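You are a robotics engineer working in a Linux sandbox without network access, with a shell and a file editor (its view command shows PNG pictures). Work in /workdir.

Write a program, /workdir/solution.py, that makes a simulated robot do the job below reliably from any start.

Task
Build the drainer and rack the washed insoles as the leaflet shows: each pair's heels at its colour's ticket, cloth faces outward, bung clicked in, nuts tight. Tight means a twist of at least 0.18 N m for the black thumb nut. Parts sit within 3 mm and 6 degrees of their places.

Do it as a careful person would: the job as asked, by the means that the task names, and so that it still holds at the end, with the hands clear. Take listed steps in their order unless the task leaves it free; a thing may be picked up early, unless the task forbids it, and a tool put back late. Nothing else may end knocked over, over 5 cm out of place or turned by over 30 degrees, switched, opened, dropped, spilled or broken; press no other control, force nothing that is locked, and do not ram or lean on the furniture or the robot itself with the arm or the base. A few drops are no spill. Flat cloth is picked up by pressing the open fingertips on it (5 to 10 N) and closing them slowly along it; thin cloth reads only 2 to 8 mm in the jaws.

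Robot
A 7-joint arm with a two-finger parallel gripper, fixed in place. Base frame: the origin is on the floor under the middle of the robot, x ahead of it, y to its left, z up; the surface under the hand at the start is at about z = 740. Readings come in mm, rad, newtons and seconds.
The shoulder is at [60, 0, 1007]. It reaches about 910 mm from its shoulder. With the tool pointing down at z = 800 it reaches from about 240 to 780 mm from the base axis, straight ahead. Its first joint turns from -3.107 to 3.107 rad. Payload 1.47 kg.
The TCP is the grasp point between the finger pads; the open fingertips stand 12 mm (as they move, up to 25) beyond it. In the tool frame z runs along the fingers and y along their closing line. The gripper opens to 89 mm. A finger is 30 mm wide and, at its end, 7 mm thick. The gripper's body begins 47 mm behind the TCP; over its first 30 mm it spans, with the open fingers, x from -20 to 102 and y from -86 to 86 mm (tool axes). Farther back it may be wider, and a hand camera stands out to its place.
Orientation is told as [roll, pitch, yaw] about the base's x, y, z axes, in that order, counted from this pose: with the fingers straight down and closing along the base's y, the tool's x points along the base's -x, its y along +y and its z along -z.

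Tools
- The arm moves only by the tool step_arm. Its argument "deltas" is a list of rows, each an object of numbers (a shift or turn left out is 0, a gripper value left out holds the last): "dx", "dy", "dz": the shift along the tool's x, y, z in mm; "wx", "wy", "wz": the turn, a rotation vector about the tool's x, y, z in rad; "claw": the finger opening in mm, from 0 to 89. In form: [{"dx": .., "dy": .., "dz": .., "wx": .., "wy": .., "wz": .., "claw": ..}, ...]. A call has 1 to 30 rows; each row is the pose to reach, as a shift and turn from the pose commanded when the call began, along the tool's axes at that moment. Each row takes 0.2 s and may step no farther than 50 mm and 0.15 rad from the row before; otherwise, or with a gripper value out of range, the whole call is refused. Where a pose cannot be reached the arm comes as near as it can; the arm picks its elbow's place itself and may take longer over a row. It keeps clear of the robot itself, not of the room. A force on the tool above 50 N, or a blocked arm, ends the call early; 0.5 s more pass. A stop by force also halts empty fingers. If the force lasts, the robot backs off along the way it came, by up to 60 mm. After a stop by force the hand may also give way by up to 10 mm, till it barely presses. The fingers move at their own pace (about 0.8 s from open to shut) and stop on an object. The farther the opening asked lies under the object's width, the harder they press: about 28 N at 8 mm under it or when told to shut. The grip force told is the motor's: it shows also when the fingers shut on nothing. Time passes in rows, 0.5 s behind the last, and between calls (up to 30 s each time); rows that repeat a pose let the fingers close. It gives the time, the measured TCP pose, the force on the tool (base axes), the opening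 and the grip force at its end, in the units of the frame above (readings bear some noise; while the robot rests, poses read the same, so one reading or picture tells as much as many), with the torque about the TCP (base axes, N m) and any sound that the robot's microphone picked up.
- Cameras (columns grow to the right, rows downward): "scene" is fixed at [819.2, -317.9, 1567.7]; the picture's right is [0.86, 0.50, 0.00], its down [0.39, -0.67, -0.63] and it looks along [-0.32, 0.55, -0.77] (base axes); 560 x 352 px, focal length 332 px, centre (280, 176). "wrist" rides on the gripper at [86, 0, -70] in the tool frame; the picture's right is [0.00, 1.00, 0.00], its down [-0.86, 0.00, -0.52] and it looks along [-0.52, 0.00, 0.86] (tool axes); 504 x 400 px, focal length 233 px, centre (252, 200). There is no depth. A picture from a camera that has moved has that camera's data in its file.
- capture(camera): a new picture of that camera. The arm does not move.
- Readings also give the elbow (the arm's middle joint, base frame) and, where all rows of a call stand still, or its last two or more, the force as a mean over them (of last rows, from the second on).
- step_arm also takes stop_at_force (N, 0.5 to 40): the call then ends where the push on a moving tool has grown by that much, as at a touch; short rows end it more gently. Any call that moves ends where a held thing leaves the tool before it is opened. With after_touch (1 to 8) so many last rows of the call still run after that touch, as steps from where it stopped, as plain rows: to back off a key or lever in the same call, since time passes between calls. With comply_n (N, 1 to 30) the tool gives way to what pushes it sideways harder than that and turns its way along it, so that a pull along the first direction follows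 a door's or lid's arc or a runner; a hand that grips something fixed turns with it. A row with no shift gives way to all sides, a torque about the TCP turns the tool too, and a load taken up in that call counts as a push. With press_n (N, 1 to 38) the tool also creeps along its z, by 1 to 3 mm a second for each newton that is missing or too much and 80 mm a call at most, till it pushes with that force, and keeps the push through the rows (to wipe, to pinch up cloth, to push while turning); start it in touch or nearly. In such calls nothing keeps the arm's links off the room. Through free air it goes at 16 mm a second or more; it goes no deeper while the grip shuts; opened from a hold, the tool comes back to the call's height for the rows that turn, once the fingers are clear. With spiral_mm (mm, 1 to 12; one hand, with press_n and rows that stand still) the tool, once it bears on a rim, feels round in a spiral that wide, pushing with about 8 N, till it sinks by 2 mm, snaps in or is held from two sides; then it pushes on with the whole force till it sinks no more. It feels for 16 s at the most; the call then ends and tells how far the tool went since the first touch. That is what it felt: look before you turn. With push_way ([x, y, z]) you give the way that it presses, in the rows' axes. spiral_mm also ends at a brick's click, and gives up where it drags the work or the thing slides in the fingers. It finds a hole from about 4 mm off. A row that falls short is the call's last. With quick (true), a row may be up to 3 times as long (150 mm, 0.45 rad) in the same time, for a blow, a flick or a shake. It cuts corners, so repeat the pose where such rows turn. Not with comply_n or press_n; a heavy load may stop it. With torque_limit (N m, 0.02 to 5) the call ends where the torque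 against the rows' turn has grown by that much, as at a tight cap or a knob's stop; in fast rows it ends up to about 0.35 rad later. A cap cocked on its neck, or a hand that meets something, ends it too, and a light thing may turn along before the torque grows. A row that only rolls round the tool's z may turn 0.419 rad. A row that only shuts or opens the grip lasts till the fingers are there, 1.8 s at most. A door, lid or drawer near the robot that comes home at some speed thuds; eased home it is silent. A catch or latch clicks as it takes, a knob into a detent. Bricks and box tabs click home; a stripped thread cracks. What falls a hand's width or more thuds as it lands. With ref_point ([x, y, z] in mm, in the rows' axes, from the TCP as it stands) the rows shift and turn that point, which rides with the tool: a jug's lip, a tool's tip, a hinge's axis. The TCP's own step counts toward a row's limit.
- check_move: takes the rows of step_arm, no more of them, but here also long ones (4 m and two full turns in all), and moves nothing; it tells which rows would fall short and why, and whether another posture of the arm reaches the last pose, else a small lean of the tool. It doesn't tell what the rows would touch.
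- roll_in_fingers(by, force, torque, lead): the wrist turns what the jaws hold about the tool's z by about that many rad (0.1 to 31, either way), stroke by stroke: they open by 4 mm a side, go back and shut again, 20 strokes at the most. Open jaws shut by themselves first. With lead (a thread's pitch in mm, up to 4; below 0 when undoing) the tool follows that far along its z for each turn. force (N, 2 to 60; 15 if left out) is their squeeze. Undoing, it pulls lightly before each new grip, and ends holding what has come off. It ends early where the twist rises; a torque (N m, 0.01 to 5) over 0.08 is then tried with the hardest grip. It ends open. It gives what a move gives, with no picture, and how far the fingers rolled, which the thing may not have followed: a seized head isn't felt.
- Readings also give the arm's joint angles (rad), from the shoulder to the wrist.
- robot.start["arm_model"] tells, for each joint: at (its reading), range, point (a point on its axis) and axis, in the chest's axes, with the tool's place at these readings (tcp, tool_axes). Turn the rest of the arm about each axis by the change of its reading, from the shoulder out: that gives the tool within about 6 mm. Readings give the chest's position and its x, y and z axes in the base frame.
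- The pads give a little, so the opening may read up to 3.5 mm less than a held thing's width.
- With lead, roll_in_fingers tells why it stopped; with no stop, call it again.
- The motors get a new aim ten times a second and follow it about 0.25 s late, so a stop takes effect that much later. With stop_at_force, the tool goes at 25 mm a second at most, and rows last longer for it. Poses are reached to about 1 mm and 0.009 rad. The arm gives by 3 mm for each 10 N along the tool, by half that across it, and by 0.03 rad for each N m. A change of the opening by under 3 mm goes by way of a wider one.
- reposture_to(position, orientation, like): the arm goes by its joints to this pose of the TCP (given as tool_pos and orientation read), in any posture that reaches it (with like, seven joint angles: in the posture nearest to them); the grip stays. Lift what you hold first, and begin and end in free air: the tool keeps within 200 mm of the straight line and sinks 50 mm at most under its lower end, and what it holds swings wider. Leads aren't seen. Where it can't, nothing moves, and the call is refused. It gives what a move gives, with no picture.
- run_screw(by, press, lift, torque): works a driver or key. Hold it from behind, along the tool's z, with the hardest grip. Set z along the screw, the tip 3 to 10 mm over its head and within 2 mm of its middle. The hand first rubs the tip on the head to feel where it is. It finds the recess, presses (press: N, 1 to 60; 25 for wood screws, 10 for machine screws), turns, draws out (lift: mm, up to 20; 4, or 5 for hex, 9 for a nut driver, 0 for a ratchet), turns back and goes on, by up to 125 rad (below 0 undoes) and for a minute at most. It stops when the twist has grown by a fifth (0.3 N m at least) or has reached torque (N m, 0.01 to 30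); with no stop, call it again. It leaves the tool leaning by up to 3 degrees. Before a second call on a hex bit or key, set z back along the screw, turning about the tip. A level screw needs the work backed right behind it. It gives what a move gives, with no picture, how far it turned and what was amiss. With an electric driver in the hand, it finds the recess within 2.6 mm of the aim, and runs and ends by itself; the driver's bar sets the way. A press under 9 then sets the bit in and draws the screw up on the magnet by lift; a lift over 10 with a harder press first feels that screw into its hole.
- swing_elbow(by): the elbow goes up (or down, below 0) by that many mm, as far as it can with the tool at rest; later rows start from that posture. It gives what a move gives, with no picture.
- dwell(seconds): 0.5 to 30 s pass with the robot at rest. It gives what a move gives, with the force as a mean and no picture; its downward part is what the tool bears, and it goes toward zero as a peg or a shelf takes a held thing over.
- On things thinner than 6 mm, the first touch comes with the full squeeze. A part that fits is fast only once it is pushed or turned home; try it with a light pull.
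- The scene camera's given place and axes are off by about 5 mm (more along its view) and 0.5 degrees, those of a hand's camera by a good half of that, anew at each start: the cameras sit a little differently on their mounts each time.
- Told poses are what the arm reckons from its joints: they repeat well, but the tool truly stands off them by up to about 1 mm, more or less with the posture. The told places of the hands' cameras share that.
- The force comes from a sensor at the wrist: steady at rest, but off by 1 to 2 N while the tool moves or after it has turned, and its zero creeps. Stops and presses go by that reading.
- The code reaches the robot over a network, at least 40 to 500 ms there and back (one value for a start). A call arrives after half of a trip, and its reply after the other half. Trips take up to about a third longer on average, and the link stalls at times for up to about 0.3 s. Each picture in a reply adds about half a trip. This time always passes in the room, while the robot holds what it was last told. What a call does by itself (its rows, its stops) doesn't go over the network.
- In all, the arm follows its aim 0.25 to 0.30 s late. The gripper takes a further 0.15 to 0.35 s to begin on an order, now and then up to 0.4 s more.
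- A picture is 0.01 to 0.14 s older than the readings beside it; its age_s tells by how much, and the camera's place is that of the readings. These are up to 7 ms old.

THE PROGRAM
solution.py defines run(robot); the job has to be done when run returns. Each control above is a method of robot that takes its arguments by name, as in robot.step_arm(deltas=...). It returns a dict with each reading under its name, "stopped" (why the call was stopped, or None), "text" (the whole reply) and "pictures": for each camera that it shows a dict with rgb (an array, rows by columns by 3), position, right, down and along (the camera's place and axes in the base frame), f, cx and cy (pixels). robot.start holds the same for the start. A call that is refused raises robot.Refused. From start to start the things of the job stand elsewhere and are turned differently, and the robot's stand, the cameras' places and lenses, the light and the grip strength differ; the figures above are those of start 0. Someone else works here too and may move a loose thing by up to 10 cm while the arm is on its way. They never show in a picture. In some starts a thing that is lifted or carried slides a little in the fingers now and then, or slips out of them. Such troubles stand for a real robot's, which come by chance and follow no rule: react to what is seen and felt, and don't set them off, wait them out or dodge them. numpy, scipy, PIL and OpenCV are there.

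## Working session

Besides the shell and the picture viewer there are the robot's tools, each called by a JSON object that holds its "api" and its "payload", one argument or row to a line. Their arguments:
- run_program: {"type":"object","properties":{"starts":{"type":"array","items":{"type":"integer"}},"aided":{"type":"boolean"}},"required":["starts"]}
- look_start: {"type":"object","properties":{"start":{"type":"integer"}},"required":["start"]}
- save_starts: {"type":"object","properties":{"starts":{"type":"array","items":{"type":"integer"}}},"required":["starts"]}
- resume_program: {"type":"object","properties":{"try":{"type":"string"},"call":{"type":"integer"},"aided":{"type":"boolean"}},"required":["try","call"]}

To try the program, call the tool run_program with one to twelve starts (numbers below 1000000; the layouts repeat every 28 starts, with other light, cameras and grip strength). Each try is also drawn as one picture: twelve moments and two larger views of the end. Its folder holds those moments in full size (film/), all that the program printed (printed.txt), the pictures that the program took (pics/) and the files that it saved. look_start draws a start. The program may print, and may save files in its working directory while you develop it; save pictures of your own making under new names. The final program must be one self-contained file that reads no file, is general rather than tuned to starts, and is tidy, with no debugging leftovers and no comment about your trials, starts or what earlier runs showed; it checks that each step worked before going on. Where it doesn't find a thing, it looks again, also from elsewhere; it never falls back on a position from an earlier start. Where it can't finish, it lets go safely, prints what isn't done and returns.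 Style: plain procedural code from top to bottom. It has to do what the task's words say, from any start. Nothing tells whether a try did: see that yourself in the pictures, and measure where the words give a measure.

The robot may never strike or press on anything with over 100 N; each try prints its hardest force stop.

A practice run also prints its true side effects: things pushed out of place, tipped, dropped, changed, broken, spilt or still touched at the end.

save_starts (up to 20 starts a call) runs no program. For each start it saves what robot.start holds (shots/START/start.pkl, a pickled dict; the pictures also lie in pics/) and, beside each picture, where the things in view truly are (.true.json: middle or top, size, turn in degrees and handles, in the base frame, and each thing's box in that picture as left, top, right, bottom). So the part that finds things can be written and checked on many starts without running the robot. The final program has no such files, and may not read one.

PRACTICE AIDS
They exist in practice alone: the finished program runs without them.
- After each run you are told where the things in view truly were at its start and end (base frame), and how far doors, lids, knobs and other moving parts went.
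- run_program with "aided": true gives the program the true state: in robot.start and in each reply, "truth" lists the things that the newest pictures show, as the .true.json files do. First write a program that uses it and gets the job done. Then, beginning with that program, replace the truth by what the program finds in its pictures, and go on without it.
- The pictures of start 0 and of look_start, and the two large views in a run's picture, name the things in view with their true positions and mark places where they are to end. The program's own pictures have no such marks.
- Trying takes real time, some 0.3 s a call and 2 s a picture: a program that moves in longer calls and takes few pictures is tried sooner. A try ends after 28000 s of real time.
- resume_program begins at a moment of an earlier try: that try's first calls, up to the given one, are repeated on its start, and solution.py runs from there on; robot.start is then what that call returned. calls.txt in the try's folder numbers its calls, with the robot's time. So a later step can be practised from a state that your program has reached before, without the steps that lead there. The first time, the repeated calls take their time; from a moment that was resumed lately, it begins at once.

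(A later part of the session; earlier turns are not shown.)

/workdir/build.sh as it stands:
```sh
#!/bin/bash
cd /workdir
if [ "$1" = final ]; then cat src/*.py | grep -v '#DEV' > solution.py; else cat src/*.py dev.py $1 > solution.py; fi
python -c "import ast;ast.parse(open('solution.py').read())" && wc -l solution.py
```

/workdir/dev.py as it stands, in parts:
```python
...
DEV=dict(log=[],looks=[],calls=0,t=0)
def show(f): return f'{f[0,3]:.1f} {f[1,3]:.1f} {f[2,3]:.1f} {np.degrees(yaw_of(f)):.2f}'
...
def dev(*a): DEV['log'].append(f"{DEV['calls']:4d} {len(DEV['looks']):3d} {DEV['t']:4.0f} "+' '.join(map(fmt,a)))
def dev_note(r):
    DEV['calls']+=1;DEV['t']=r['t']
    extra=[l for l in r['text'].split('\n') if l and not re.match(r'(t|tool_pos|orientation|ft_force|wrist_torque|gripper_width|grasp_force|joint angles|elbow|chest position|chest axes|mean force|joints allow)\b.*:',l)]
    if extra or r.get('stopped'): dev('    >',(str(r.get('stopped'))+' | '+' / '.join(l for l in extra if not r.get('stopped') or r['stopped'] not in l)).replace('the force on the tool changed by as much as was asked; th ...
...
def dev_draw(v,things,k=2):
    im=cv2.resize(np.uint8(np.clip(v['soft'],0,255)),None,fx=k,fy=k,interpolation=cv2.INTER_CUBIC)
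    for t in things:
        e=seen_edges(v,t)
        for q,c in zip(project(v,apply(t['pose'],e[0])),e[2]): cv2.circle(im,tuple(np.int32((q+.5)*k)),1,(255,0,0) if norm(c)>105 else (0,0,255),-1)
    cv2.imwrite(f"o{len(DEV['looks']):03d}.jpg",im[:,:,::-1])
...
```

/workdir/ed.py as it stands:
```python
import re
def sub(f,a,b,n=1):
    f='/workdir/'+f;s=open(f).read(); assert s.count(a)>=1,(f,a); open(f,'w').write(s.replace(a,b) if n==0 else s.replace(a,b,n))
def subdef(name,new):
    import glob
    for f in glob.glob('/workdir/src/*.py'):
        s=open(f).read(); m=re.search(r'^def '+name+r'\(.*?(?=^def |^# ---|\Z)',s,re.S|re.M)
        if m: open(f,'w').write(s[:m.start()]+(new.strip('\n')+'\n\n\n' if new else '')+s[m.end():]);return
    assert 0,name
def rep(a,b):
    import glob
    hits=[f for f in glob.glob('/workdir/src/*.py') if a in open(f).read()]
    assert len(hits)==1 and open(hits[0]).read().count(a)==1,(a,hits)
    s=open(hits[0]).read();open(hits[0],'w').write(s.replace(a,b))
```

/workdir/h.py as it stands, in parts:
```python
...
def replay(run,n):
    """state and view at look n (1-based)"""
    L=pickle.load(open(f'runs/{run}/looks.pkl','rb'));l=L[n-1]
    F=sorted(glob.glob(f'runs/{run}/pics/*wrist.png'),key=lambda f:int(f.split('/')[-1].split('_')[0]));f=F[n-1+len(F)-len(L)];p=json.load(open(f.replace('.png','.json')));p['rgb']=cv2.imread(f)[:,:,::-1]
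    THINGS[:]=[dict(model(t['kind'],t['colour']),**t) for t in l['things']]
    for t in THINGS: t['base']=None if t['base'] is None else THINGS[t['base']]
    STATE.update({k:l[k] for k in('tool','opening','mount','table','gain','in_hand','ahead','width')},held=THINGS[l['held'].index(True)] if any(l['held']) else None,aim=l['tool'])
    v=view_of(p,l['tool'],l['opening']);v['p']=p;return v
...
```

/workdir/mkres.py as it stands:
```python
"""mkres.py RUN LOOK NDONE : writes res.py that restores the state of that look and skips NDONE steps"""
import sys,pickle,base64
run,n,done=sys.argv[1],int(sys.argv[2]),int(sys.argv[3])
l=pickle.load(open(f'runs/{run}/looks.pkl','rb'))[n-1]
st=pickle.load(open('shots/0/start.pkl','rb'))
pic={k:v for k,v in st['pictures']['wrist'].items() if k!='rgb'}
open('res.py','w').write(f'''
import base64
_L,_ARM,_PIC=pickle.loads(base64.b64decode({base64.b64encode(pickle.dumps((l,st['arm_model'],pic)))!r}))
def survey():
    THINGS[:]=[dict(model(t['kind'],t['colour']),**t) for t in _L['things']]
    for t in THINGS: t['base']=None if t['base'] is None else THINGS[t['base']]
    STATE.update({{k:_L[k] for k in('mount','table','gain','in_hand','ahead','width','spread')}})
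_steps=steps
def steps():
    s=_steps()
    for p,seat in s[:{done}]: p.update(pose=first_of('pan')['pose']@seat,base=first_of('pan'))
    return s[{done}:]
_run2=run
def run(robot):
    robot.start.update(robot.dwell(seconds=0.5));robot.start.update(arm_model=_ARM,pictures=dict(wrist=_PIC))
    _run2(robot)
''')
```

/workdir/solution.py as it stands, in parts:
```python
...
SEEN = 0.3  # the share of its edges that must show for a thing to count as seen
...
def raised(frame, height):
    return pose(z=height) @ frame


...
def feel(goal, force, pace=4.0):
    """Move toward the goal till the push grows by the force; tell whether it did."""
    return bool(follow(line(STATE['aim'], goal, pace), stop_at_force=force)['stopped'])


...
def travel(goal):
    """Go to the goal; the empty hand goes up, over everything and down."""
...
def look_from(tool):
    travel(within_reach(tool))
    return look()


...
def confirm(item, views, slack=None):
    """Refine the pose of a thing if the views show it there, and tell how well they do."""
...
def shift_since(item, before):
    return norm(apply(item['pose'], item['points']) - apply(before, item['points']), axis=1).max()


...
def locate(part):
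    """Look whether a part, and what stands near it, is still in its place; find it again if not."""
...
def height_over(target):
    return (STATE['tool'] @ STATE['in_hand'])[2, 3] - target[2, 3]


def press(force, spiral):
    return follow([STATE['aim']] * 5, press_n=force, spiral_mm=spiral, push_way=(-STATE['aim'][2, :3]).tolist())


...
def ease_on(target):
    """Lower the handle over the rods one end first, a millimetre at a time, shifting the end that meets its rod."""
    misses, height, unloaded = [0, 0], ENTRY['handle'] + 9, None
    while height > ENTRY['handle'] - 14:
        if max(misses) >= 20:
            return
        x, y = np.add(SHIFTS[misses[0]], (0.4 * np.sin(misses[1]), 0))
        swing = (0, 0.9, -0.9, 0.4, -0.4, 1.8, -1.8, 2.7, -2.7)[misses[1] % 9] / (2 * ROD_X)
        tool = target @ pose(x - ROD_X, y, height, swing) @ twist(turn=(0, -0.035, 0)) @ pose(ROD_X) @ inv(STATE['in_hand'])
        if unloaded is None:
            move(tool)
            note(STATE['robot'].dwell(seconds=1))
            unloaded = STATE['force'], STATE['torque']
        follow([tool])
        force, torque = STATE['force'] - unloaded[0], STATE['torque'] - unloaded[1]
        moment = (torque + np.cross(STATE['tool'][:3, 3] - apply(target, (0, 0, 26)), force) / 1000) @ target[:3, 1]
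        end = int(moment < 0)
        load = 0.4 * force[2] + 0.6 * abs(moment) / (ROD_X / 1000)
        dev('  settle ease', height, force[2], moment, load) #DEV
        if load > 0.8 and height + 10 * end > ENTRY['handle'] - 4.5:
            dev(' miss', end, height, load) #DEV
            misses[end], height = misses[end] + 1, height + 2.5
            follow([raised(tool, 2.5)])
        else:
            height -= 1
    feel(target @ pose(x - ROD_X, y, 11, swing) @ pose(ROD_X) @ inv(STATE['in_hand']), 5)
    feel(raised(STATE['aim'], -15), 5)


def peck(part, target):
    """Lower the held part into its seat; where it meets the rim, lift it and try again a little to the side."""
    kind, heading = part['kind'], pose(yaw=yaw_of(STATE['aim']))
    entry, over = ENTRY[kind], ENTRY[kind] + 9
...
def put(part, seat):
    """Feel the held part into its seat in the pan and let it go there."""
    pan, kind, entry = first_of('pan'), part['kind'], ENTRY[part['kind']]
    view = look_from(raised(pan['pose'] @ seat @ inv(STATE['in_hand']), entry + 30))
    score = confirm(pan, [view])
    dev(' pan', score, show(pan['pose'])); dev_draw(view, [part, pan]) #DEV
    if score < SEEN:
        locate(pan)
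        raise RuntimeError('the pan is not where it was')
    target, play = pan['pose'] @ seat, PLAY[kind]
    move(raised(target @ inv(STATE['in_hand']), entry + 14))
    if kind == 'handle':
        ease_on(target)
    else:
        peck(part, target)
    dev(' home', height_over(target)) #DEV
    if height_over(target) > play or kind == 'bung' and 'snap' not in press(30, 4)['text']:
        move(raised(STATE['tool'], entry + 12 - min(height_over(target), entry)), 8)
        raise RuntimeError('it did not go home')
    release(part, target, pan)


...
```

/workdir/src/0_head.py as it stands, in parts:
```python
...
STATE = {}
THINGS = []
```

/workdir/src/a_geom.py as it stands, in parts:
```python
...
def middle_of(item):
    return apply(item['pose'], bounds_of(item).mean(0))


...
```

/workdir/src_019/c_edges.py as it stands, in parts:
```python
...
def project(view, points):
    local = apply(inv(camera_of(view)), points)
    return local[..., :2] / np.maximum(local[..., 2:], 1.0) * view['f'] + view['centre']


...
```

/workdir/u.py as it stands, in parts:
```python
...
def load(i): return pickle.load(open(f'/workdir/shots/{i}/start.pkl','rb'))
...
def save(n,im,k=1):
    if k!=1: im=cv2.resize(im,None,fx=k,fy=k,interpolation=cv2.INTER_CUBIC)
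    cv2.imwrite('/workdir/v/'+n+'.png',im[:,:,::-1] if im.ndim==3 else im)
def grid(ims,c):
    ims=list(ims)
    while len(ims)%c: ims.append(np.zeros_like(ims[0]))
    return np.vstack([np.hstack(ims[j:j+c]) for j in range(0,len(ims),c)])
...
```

```bash
cd /workdir && ./L 021_start26 'STEP black post' 700; grep -n "gripped" runs/021_start18/log.txt; ./L 021_start27 'STEP (red|orange ins)' 900;  ./L 021_start29 'STEP (white|black nut)' 900; cat v1.py; python v1.py 3 021_start9:117,118,119,120,121,122 ; grep -n "" runs/021_start9/log.txt | grep -E "seen|pan |placed|found nut" | tail -9
```

```text
 711 102 1034 STEP black post 730.5 -292.9 750.0 162.63; plan 0.68 ([2.34 0 132.65] 0.28 0); seen 0.79 [-1.54 0.57 -0.]; carry 21 [233 251 307] [222 212 212 212 212 327 331]; pan 0.71; felt 0.01 0.40 0; home 0.01; placed 0.87 [0.15 -0.08]
 738 106 1082 STEP black post 673.3 -275.0 750.0 162.63; plan 0.35 ([0. 0. 129.5] 0.00 0); seen 0.84 [-1.76 0.39 -0.]; carry 24 [252 256 259 263] [219 209 209 254 264 264 324 328]; pan 0.79; felt 0.01 0.40 0; home 0.01; placed 0.79 [0.7 0.48]
28:  99  25  171  gripped 0.00
40: 128  30  233  gripped 21.50
58: 195  40  360  gripped 15.20
72: 221  44  410  gripped 14.00
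88: 251  48  460  gripped 14.00
97: 266  50  488  gripped 14.00
111: 285  52  529  gripped 50.80
123: 303  54  561  gripped 50.50
150: 321  56  596  gripped 50.80
177: 339  58  628  gripped 53.50
204: 357  60  660  gripped 50.50
231: 375  62  691  gripped 50.50
274: 405  66  751  gripped 50.80
  75  20  140 STEP red bung 825.3 -24.1 740.1 172.40; close 1.00 ((1.00 0.79 0.80) (-1.00 0.79 0.49) (0.64 0.68 0.53)); plan 0.46 ([2.34 0 39.15] 0.28 0); seen 0.01 [0. 0. 0.]; TROUBLE it is not where it was; MOVED bung 0.00 (0.67 0.92) 825.6 -23.8 740.1 172.40 883.9 -52.1 762.1 172.40; close 1.00 ((1.00 0.79 0.73) (0.64 0.69 0.46) (0.64 0.69 0.44)); plan 1.02 ([7.61 0 40.07] 0.56 0); seen 0.87 [0.13 0.05 0.]; carry 31 [131] [62 121 206 216 116 116 106 106 80]; pan 0.71; felt 5.78 0.40 0; home 5.78; > stopped in row 5: SANK | went: [0.8, 0.9, -5.6] / heard: snap; placed 0.64 [0.78 -0.21]
 431  76  830 STEP orange insole 182.2 536.9 748.1 42.89; weak leaflet 0.30; plan 0.30 ([60. 0. 83.85] 0.00 0); seen 0.92 [0 -0.47 0.]; > stopped in row 8: the held thing left the tool; the commanded pose is now the measured one |; TROUBLE it slipped out of the fingers; weak insole 0.18; weak insole 0.18; found insole 0.03 -175.5 832.1 740.1 39.75 1.00; found insole 0.02 400.6 627.7 740.1 1.12 1.00; found insole 0.03 359.4 537.0 748.1 132.33 1.00; TROUBLE no insole was found; weak insole 0.24; weak insole 0.14; found insole 0.02 177.9 563.6 748.1 -146.78 1.00; found insole 0.03 358.5 537.7 748.1 132.55 1.00; found insole 0.03 359.2 536.7 748.1 132.26 1.00; TROUBLE no insole was found; weak insole 0.20; weak insole 0.13; found insole 0.02 177.5 563.7 748.1 -146.87 1.00; found insole 0.03 287.6 507.2 748.1 94.74 1.00; found insole 0.03 287.6 507.5 748.1 94.60 1.00; TROUBLE no insole was fo
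 111  27  200 STEP white comb 508.8 -270.4 740.2 14.08; plan -0.01 ([0. 0. 47.5] 0.00 0); seen 0.76 [0.91 0.39 -0.]; carry 23 [158 149 185 120 218] [67 88 123 123 103 103 103 103]; pan 0.77; felt -0.10 0.40 0; home -0.10; placed 0.64 [-0.04 0.25]
 137  31  251 STEP white comb 512.0 -204.6 740.2 3.68; plan 0.57 ([0. 0. 47.5] 0.00 0); seen 0.77 [0.45 0.11 -0.]; carry 28 [230 240 223 246 190] [67 242 242 242 102 102 102]; > stopped in row 10: the held thing left the tool; the commanded pose is now the measured one | heard: thud; TROUBLE it slipped out of the fingers; MOVED comb 0.13 (1.05 0.51) 475.7 -166.2 938.4 -5.25 511.2 -204.4 740.2 4.67; plan 0.60 ([0. 0. 47.5] 0.00 0); seen 0.77 [0.23 -0.35 -0.]; carry 28 [231 240 223 246 192] [67 242 242 242 103 103 103]; pan 0.73; felt -0.20 0.40 0; home -0.20; placed 0.49 [0.41 0.68]
 718 109 1277 STEP black nut 425.7 -348.9 740.2 133.07; plan -0.05 ([0. 0. 27.58] 0.00 0); seen 0.82 [-0.02 0.24 -0.]; carry 43 [176 142 194 135 176] [47 70 70 70 125 155 165 220]; > stopped in row 20: the held thing left the tool; the commanded pose is now the measured one |; TROUBLE it slipped out of the fingers; MOVED nut 0.06 (0.71 0.88) 641.8 -172.7 815.3 160.49 583.0 -221.3 740.2 133.07; plan -0.08 ([0. 0. 27.58] 0.00 0); seen 0.82 [-0.09 0.35 -0.]; carry 28 [167 157 199 132 220] [47 70 70 75 165 225]; pan 0.69; felt 0.52 0.40 0; home 0.52; placed 0.61 [-0.25 -0.24]; stroke 0.00 1.30; seen 0.61 [-0.19 0.22 -0.]; > stopped in row 10: the torque grew by the amount asked; the commanded pose is now the measured one |; twists 37.68 [0.1 0.13 0.09 0.17 0.15 0.16 0.22 0.18 0.16 0.15 0.13 0.08 0.08 0.05 0.16 0.22 0.19 0.3]
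 847 116 1576 STEP black nut 514.6 -500.3 740.2 133.07; plan -0.10 ([0. 0. 27.58] 0.00 0); seen 0.80 [-0.4 0.08 -0.]; carry 24 [132 128 148 148] [47 70 110 110 110 225]; pan 0.79; felt 0.72 0.40 0; home 0.72; placed 0.61 [-0.34 0.55]; stroke 0.00 1.30; seen 0.61 [-0.28 -0.28 0.]; > stopped in row 11: the torque grew by the amount asked; the commanded pose is now the measured one |; twists 37.74 [0.13 0.11 0.13 0.13 0.11 0.05 0.12 0.19 0.2 0.18 0.23 0.29 0.19 0.23 0.25 0.26 0.24 0.16 0.2 0.13 0.15 0.04 0 0.07 0.15 0.25 0.31]
exec(open('h.py').read())
ims=[]
for a in sys.argv[2:]:
    r,ns=a.split(':')
    for n in ns.split(','):
        v=replay(r,int(n));im=np.ascontiguousarray(v['p']['rgb']);cv2.putText(im,f'{r} {n}',(5,15),0,0.5,(255,0,0),1);ims.append(im);print(r,n,show(STATE['tool']))
save('a',grid(ims,int(sys.argv[1])))
021_start9 117 213.9 475.5 1030.1 72.4
021_start9 118 15.8 497.7 1029.7 95.3
021_start9 119 608.1 106.9 985.5 11.0
021_start9 120 646.1 113.7 807.6 -16.9
021_start9 121 295.2 416.3 967.6 63.3
021_start9 122 277.4 382.2 985.4 60.5
304: 640 107 1042  placed 0.55 [1.15 0.54]
307: 648 109 1054  seen 0.75 [ 0.66 0.4 -0. ]
315: 682 118 1102 found nut 0.58 646.2 113.8 739.9 133.07 1.00
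317: 690 120 1116  seen 0.82 [-0.27 -0.07 -0. ]
322: 698 121 1136  pan 0.62 399.1 324.4 739.9 -41.53
326: 709 122 1151  placed 0.60 [-0.27 0.57]
328: 714 123 1157  seen 0.35 [ 4.6 0.2 -0. ]
356: 818 124 1458  seen 0.52 [-2.11 -0.24 -0. ]
384: 922 125 1751  seen 0.50 [0.21 0.69 0. ]
```

View /workdir/v/a.png

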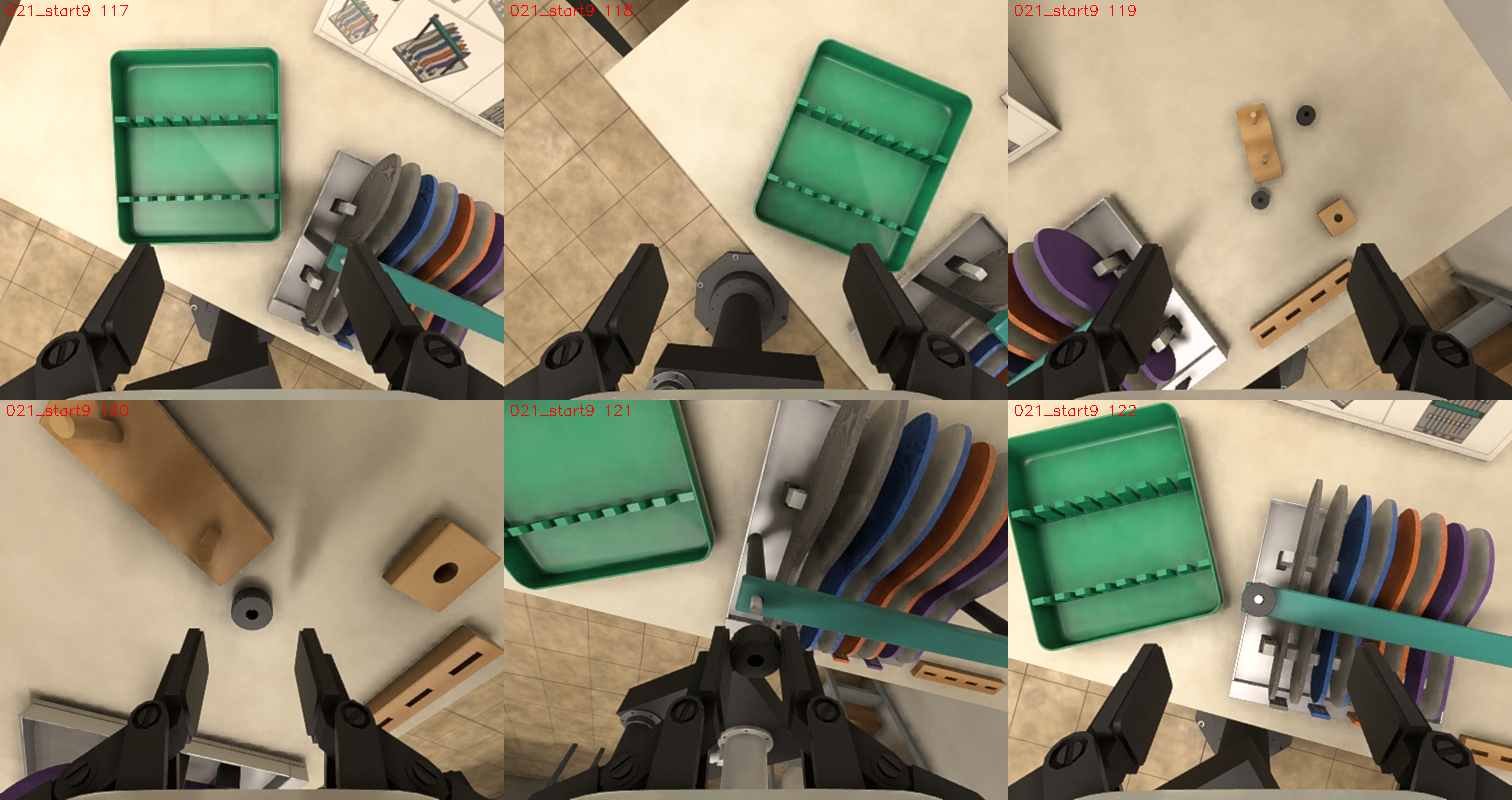

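```bash
cd /workdir && cat > t19.py <<'E'
exec(open('h.py').read())
ims=[]
for r,n in [('021_start9',109),('021_start9',120),('021_start9',123),('021_start9',124),('021_start9',125),('021_start29',111),('021_start29',113),('021_start29',116),('021_start21',117),('021_start21',112)]:
    v=replay(r,n);nuts=[t for t in THINGS if t['kind']=='nut'];p=min(nuts,key=lambda t:norm(middle_of(t)-STATE['tool'][:3,3]))
    c=project(v,middle_of(p));im=cv2.getRectSubPix(np.ascontiguousarray(v['p']['rgb']),(75,75),tuple(map(float,c)))
    im=np.uint8(255*(im/255.)**0.5);ims.append(cv2.resize(im,(300,300),interpolation=cv2.INTER_CUBIC))
save('a',grid(ims,5))
E
python t19.py; sed -n 322,340p runs/021_start9/log.txt; ls runs/021_start9; python - <<'E'
import json,glob
f=glob.glob('/workdir/shots/0/pics/*true.json');print(f)
for x in f:
  d=json.load(open(x));
  for t in (d if isinstance(d,list) else d.get('things',d)): 
    if 'nut' in t['name'] or 'post' in t['name']: print(t)
E
```

```text
 698 121 1136  pan 0.62 399.1 324.4 739.9 -41.53
 700 121 1138   settle [ 0.18 0.45 -0.3 0.18 0.45 -0.3 ]
 702 121 1143  felt -5.00 0.40 0
 702 121 1143  home -5.00
 709 122 1151  placed 0.60 [-0.27 0.57]
 709 122 1151  stroke 0.00 1.30
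 714 123 1157  seen 0.35 [ 4.6 0.2 -0. ]
 716 123 1160   settle [-0.14 0.03 -0.38]
 719 123 1169   settle stroke 0.00 False [-2.3 -7.8 4.7] 0.03
 723 123 1181   settle stroke 2.60 False [-3.3 -8. 3.3] 0.02
 727 123 1194   settle stroke 5.20 False [-2.8 -7.6 3. ] 0.01
 731 123 1206   settle stroke 7.80 False [-0.9 -7.3 3.1] 0.02
 735 123 1218   settle stroke 10.39 False [-1.8 -6.8 3. ] 0.02
 739 123 1230   settle stroke 13.00 False [-3.3 -8.5 4.6] 0.02
 743 123 1242   settle stroke 15.59 False [-3. -8.6 3.1] 0.01
 747 123 1254   settle stroke 18.19 False [-1.6 -6.5 2.6] 0.03
 751 123 1266   settle stroke 20.79 False [-2.9 -8.3 3.6] 0.02
 755 123 1279   settle stroke 23.39 False [-1.8 -6.7 3.1] 0.02
 759 123 1291   settle stroke 25.99 False [-1.6 -8.7 4.5] 0.04
calls.txt
film
film.png
log.txt
looks.pkl
o025.jpg
o026.jpg
o027.jpg
o029.jpg
o030.jpg
o031.jpg
o033.jpg
o034.jpg
o035.jpg
o037.jpg
o038.jpg
o039.jpg
o041.jpg
o042.jpg
o043.jpg
o045.jpg
o046.jpg
o047.jpg
o049.jpg
o050.jpg
o051.jpg
o053.jpg
o054.jpg
o056.jpg
o058.jpg
o059.jpg
o061.jpg
o062.jpg
o063.jpg
o065.jpg
o067.jpg
o068.jpg
o070.jpg
o072.jpg
o073.jpg
o075.jpg
o077.jpg
o078.jpg
o080.jpg
o082.jpg
o083.jpg
o085.jpg
o087.jpg
o088.jpg
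o090.jpg
o092.jpg
o093.jpg
o095.jpg
o097.jpg
o098.jpg
o099.jpg
o101.jpg
o102.jpg
o103.jpg
o105.jpg
o106.jpg
o107.jpg
o109.jpg
o120.jpg
o121.jpg
o122.jpg
o123.jpg
o124.jpg
o125.jpg
pics
printed.txt
solution.py
['/workdir/shots/0/pics/000_wrist.true.json', '/workdir/shots/0/pics/000_scene.true.json']
```

View /workdir/v/a.png

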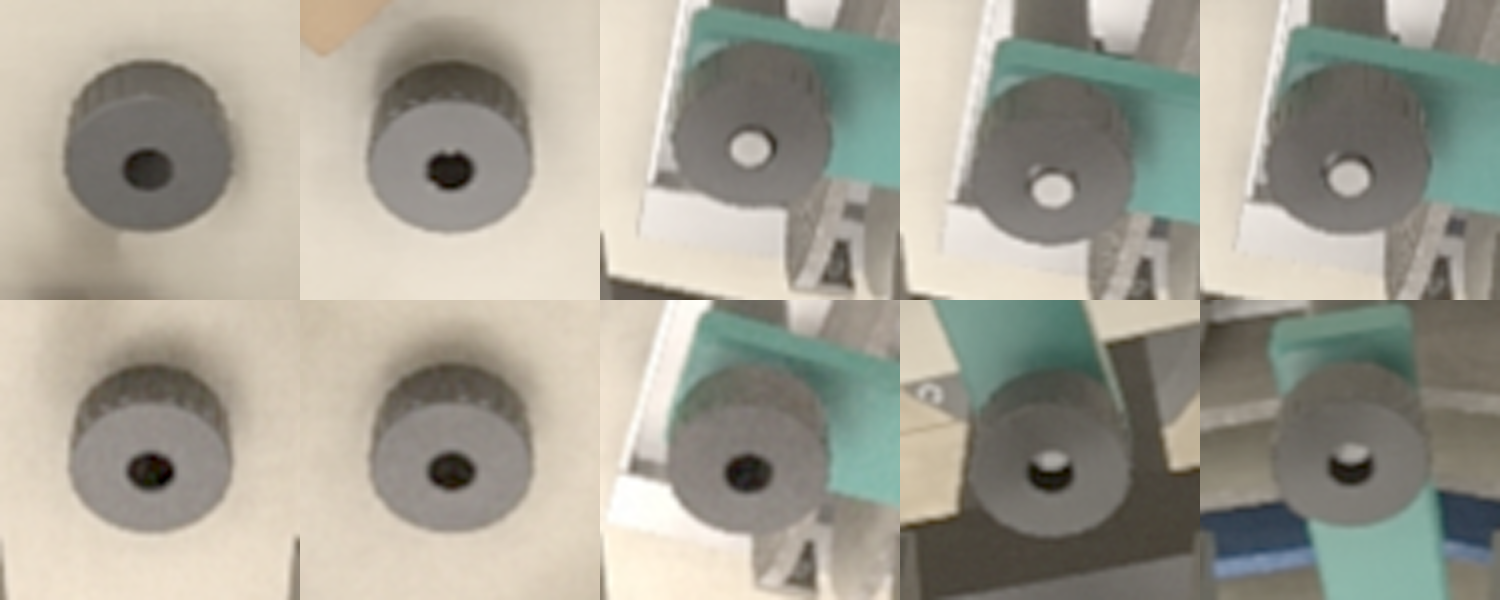

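```bash
cd /workdir && python drops.py | awk '{printf "%s | ", $0} NR%3==0{print ""}'
```

```text
0 104 purple insole 155 (array([-22,  16], dtype=int32), 41.0, 90) | 1 104 teal handle 130 (array([72, 58], dtype=int32), 6.0, 0) | 2 104 black nut 134 None | 
3 104 black nut 89 None | 4 109 red bung 50 None | 5 109 white comb 151 (array([ 0, 16], dtype=int32), 44.0, 0) | 
6 109 white comb 94 (array([-15, -17], dtype=int32), 7.0, 90) | 7 109 grey ticket 90 (array([14, 53], dtype=int32), 3.0, 90) | 8 109 blue ticket 80 (array([-2,  9], dtype=int32), 34.0, 0) | 
9 109 orange ticket 84 (array([-3,  0], dtype=int32), 14.0, 66) | 10 109 purple ticket 80 (array([21, 30], dtype=int32), 3.0, 90) | 11 112 red bung 80 None | 
12 112 white comb 109 (array([-16,   8], dtype=int32), 40.0, 4) | 13 112 white comb 103 (array([-22,   3], dtype=int32), 46.0, 0) | 14 112 grey ticket 109 (array([0, 0], dtype=int32), 30.0, 0) | 
15 112 blue ticket 59 (array([-8,  8], dtype=int32), 20.0, 0) | 16 112 orange ticket 86 (array([-30,   8], dtype=int32), 20.0, 0) | 17 112 purple ticket 60 (array([2, 7], dtype=int32), 20.0, 0) | 
18 113 purple insole 105 (array([ 14, -54], dtype=int32), 59.0, 51) | 19 114 purple insole 168 (array([0, 0], dtype=int32), 62.0, 0) | 20 114 teal handle 199 (array([57, 33], dtype=int32), 19.0, 7) | 
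21 114 black nut 134 None | 22 114 black nut 49 None | 23 117 purple insole 154 (array([ 27, -30], dtype=int32), 68.0, 16) | 
24 117 teal handle 193 (array([-51, -33], dtype=int32), 96.0, 93) | 25 117 black nut 135 None | 26 117 black nut 160 None | 
27 120 white comb 219 (array([-13,  21], dtype=int32), 32.0, 0) | 28 120 white comb 79 (array([-14,  -5], dtype=int32), 23.0, 70) | 29 120 grey ticket 84 (array([-98, -68], dtype=int32), 3.0, 90) | 
30 120 grey insole 153 (array([4, 0], dtype=int32), 52.0, 0) | 31 120 black post 147 (array([-5,  6], dtype=int32), 75.0, 0) | 32 120 black post 147 (array([ 87, 135], dtype=int32), 9.0, 90) | 
33 120 teal handle 59 (array([ 2, 34], dtype=int32), 30.0, 167) | 34 120 black nut 174 None | 35 120 black nut 89 (array([ 0, 57], dtype=int32), 6.0, 0) | 
36 121 white comb 79 (array([-20,  46], dtype=int32), 19.0, 100) | 37 121 white comb 219 (array([ -9, -19], dtype=int32), 24.0, 75) | 38 121 grey ticket 69 (array([20, 16], dtype=int32), 11.0, 90) | 
39 121 grey insole 164 (array([ 49, -36], dtype=int32), 106.0, 41) | 40 121 black post 147 (array([-38,  21], dtype=int32), 75.0, 0) | 41 121 black post 147 (array([-21,  14], dtype=int32), 67.0, 0) | 
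42 121 teal handle 85 (array([-2, -4], dtype=int32), 6.0, 0) | 43 121 black nut 106 None | 44 121 black nut 48 None | 
```

View /workdir/v/a.png

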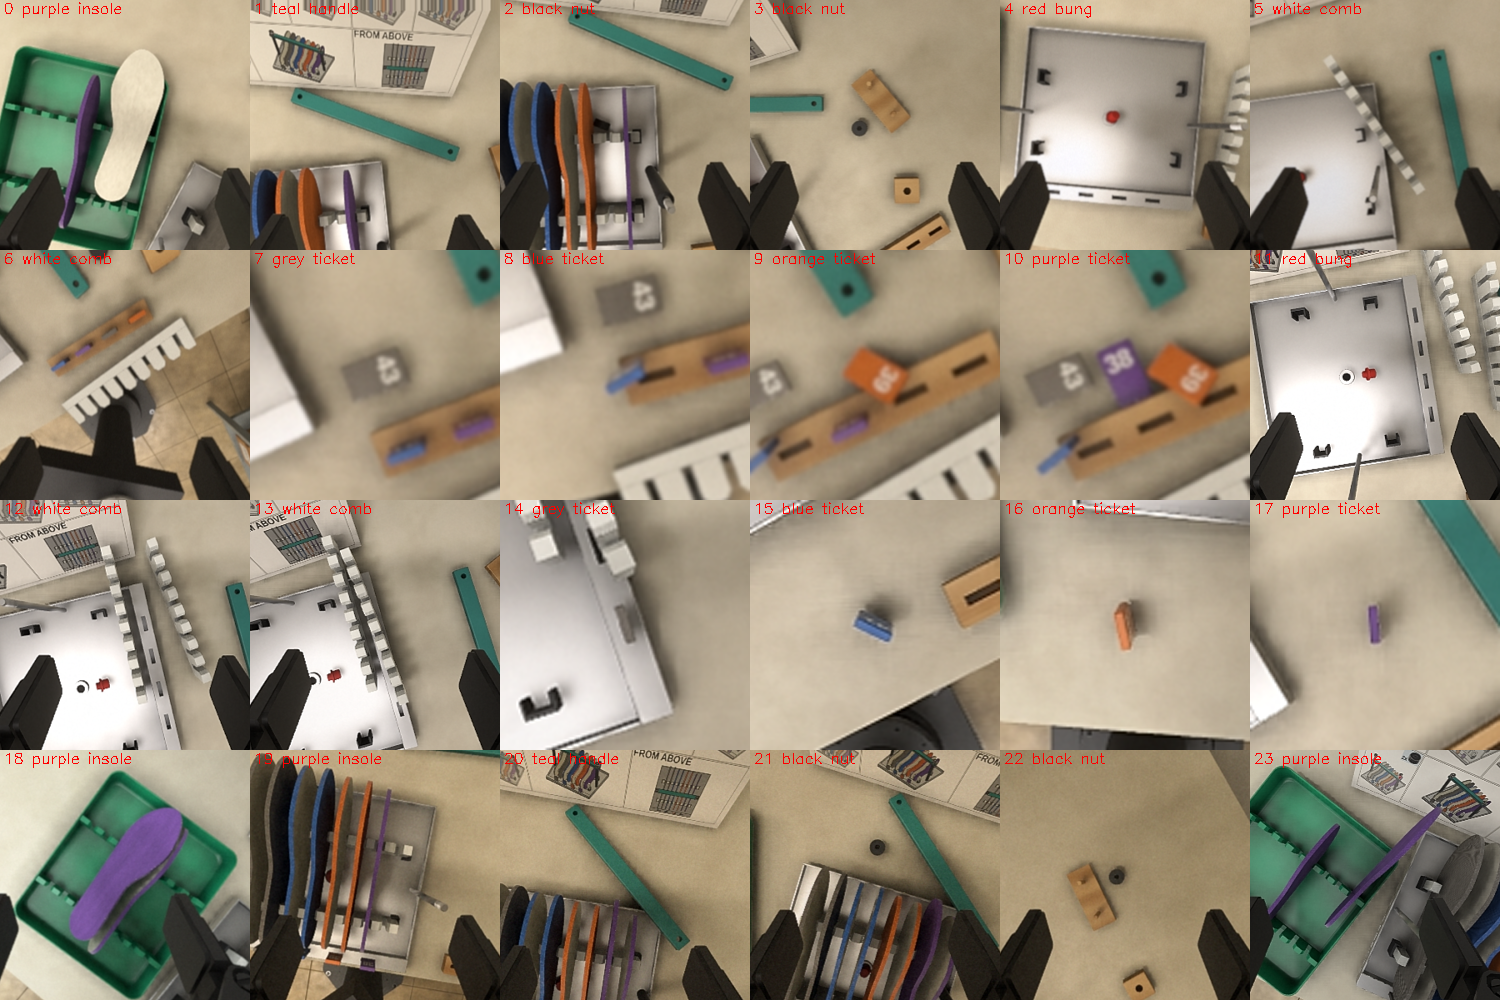

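View /workdir/v/b.png

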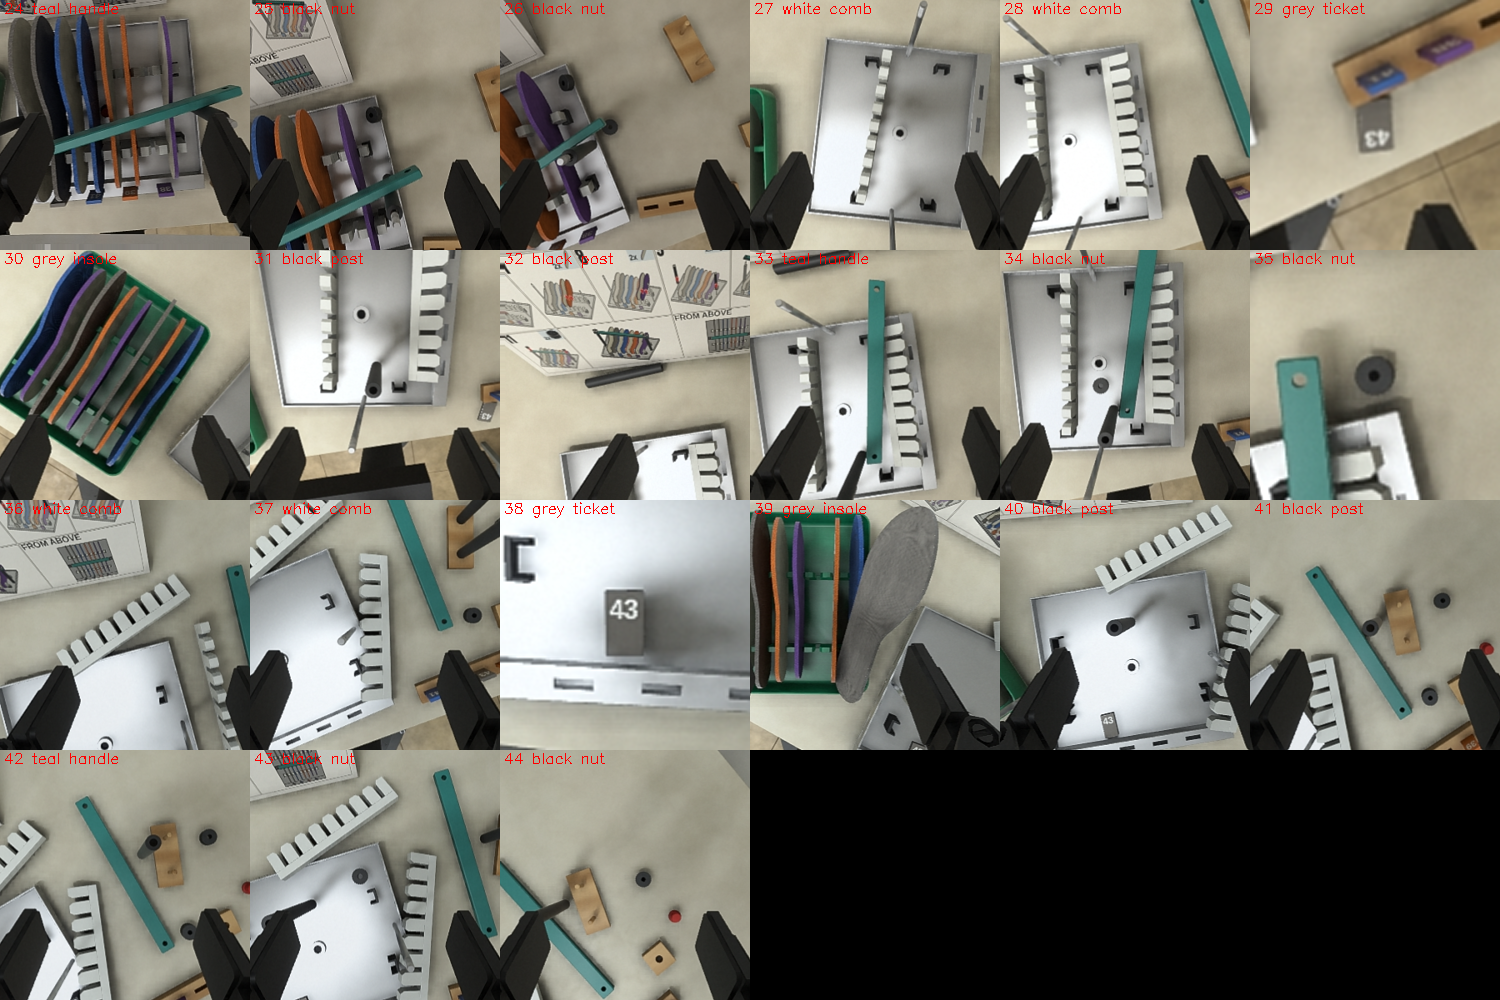

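```bash
cd /workdir && cp -r src src_021 && cat > e.py <<'E'
from ed import *
rep("""    feel(raised(STATE['aim'], -15), 5)
""","""    feel(raised(STATE['aim'], -15), 5)
    dev(' eased', height_over(target), STATE['force'] - unloaded[0], STATE['torque'] - unloaded[1]) #DEV
    if height_over(target) > 3:
        # It may rest on the step below the rods' threads.
        press(10, 1.5)
""")
rep("""    view = look_from(raised(pan['pose'] @ seat @ inv(STATE['in_hand']), entry + 30))
    score = confirm(pan, [view])
    dev(' pan', score, show(pan['pose'])); dev_draw(view, [part, pan]) #DEV
    if score < SEEN:
        locate(pan)
        raise RuntimeError('the pan is not where it was')
""","""    before, above = pan['pose'], raised(pan['pose'] @ seat @ inv(STATE['in_hand']), entry + 30)
    view = look_from(above)
    score = confirm(pan, [view])
    dev(' pan', score, show(pan['pose'])); dev_draw(view, [part, pan]) #DEV
    if score < SEEN:
        locate(pan)
        if shift_since(pan, before) > 1:
            raise RuntimeError('the pan is not where it was')
        travel(above)
""")
sub('dev.py',"mean force|joints allow)","mean force|joints allow|stops so far)")
E
python e.py; grep -n "STEP teal" -A8 runs/021_start26/log.txt | head -12; sed -n 764,768p runs/021_start26/calls.txt | cut -c1-150; python mkres.py 021_start26 110 17 && ./build.sh res.py && cat >> solution.py <<'E'
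_st=steps
def steps(): return _st()[:1]
E
```

```text
411: 765 110 1136 STEP teal handle 585.8 -201.4 740.0 0.35
412- 768 111 1139  plan -0.08 ([ 0. 0. 27.14] 0.00 0)
413- 773 112 1147  seen 0.72 [-0.01 0.92 -0.45]
414- 775 112 1151   settle [-0.3 0.11 -0.04]
415- 776 112 1152  gripped 26.00
416- 777 112 1153   carry 18 [152 156 157 160 166] [ 47 75 155 165 220 226]
417- 778 112 1161   settle carried [-0.19 0. 0.19 -0. -0.01 0. 0.01]
418- 780 113 1162  pan 0.74 532.5 95.4 740.0 -179.15
419- 784 113 1166   settle ease 35 -0.10 -0.02 0.03
764 1135.5 s capture
765 1138.1 s reposture_to
766 1139.2 s dwell
767 1139.2 s capture
768 1142.0 s step_arm
1701 solution.py
```

{"api": "resume_program", "payload": {
  "try": "021_start26",
  "call": 764,
  "aided": true
}}

```text
start 26: the program ran to its end; ended at 1214 s after 55 calls; force stops 0; side effects: none; picture: runs/022_start26/film.png
truly, at the start (base frame, mm): drainer pan middle [532.0, 94.0, 824.0], turned -179.0 degrees; slotted comb middle [588.0, -84.0, 764.0], turned -1.0 degrees; slotted comb middle [557.0, -122.0, 764.0], turned -2.0 degrees; washed grey insole middle [600.0, 371.0, 792.0], turned -87.0 degrees; washed grey insole middle [596.0, 455.0, 792.0], turned -87.0 degrees; grey ticket middle [366.0, -179.0, 764.0], turned -82.0 degrees; washed blue insole middle [603.0, 315.0, 791.0], turned -87.0 degrees; washed blue insole middle [593.0, 511.0, 791.0], turned -87.0 degrees; blue ticket middle [354.0, -92.0, 764.0], turned -82.0 degrees; washed orange insole middle [597.0, 427.0, 789.0], turned -87.0 degrees; washed orange insole middle [602.0, 343.0, 789.0], turned -87.0 degrees; orange ticket middle [372.0, -223.0, 764.0], turned -82.0 degrees; washed purple insole middle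 [594.0, 483.0, 788.0], turned -87.0 degrees; washed purple insole middle [599.0, 399.0, 788.0], turned -87.0 degrees; purple ticket middle [360.0, -136.0, 764.0], turned -82.0 degrees; carrying handle middle [586.0, -201.0, 746.0], turned 0.0 degrees
truly, at the end (base frame, mm): drainer pan middle [533.0, 94.0, 824.0], turned -179.0 degrees; slotted comb middle [534.0, 34.0, 772.0], turned 1.0 degrees; slotted comb middle [532.0, 155.0, 772.0], turned 1.0 degrees; washed grey insole middle [631.0, 82.0, 806.0], turned -179.0 degrees; washed grey insole middle [602.0, 80.0, 806.0], turned -179.0 degrees; grey ticket middle [616.0, 227.0, 770.0], turned 1.0 degrees; washed blue insole middle [575.0, 79.0, 805.0], turned -179.0 degrees; washed blue insole middle [547.0, 81.0, 805.0], turned -179.0 degrees; blue ticket middle [558.0, 227.0, 770.0], turned -179.0 degrees; washed orange insole middle [519.0, 79.0, 803.0], turned -179.0 degrees; washed orange insole middle [491.0, 78.0, 803.0], turned -179.0 degrees; orange ticket middle [503.0, 226.0, 770.0], turned 1.0 degrees; washed purple insole middle [463.0, 79.0, 802.0], turned -179.0 degrees; washed purple insole middle [436.0, 77.0, 802.0], turned -179.0 degrees; purple ticket middle [447.0, 225.0, 770.0], turned 1.0 degrees; carrying handle middle [534.0, 95.0, 889.0], turned 1.0 degrees
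The drainer is built and the insoles are racked.
```

```bash
cd /workdir && tail -22 runs/022_start26/log.txt | cut -c1-250; sed -n 100,126p runs/021_start18/log.txt | cut -c1-200; python v1.py 3 021_start18:51,52,54
```

```text
  27   3 1170   settle ease 28 -0.10 0.01 0.01
  28   3 1171   settle ease 27 0.00 0.05 0.22
  29   3 1172   settle ease 26 -0.10 0.03 0.07
  30   3 1173   settle ease 25 -0.10 0.08 0.32
  31   3 1174   settle ease 24 -0.30 0.04 0.04
  32   3 1174   settle ease 23 0.00 -0.03 0.12
  33   3 1175   settle ease 22 0.00 0.01 0.06
  34   3 1176   settle ease 21 -0.20 0.06 0.17
  35   3 1177   settle ease 20 -0.20 -0.01 -0.03
  36   3 1178   settle ease 19 -0.40 -0.00 -0.16
  37   3 1178   settle ease 18 -0.30 -0.00 -0.11
  38   3 1179   settle ease 17 0.00 -0.06 0.25
  39   3 1180   settle ease 16 -0.40 -0.07 0.14
  40   3 1181   settle ease 15 -0.10 -0.02 0.07
  41   3 1182   settle ease 14 -0.20 -0.01 -0.02
  42   3 1182   settle ease 13 -0.10 -0.00 -0.04
  44   3 1185     > stopped in row 4: TOUCH | 
  44   3 1185  eased 6.71 [-0.3 -0.4 0.1] [ 0.05 -0.01 -0.01]
  45   3 1202     > None | the tool went since the first touch: [0.1, 0.2, -0.2]
  45   3 1202  home 0.11
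  53   4 1212  placed 0.69 [-0.82 -0.5 ]
  55   4 1214 END cpu 4.78
 268  50  494  TROUBLE it slipped out of the fingers
 273  51  502  MOVED comb 0.05 (0.99 0.78) 603.6 293.3 821.3 44.90 609.8 247.6 747.1 44.15
 273  51  502  plan inf None
 273  51  502  plan inf None
 273  51  502  plan 0.45 ([-6.28 22.44 24. ] 0.00 0.00)
 273  51  502  FETCH 553.2 87.5 859.1 -141.31 0.00 [-0.53 0.66 -0.53]
 278  52  515  seen 0.78 [-0.12 -0. -0.42]
 280  52  518   settle [-0.59 0.2 -2.4 ]
 281  52  520   settle [-0.5 -0.09 -2.3 ]
 282  52  521   settle [ 0.06 -0.95 -1.7 ]
 283  52  522   settle [ 0.07 -1.41 -1.67]
 285  52  529  gripped 50.80
 286  52  531  TROUBLE the fingers did not get hold of it
 291  53  539  plan inf None
 291  53  539  plan inf None
 291  53  539  plan 0.45 ([-6.28 22.44 24. ] 0.00 0.00)
 291  53  539  FETCH 553.2 87.5 859.1 -141.31 0.00 [-0.53 0.66 -0.53]
 296  54  551  seen 0.77 [ 0.5 -0. -0.57]
 298  54  555   settle [-0.22 -0.29 -2.61]
 299  54  556   settle [-0.11 -0.78 -2.4 ]
 300  54  558   settle [-0.1 -1.23 -2.01]
 301  54  559   settle [-0.07 -1.82 -2. ]
 303  54  561     > stopped in row 1: the force on the tool passed its limit at 50 N (the readings are from after the stop); the commanded pose is now the measured one | stops so far: 1, the hardest a
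 303  54  561  gripped 50.50
 304  54  563     > None | stops so far: 1, the hardest at 50 N
 304  54  563  TROUBLE the fingers did not get hold of it
 305  54  565     > None | stops so far: 1, the hardest at 50 N
021_start18 51 570.4 275.0 985.0 28.4
021_start18 52 622.5 226.3 894.0 43.8
021_start18 54 621.8 226.5 893.8 44.2
```

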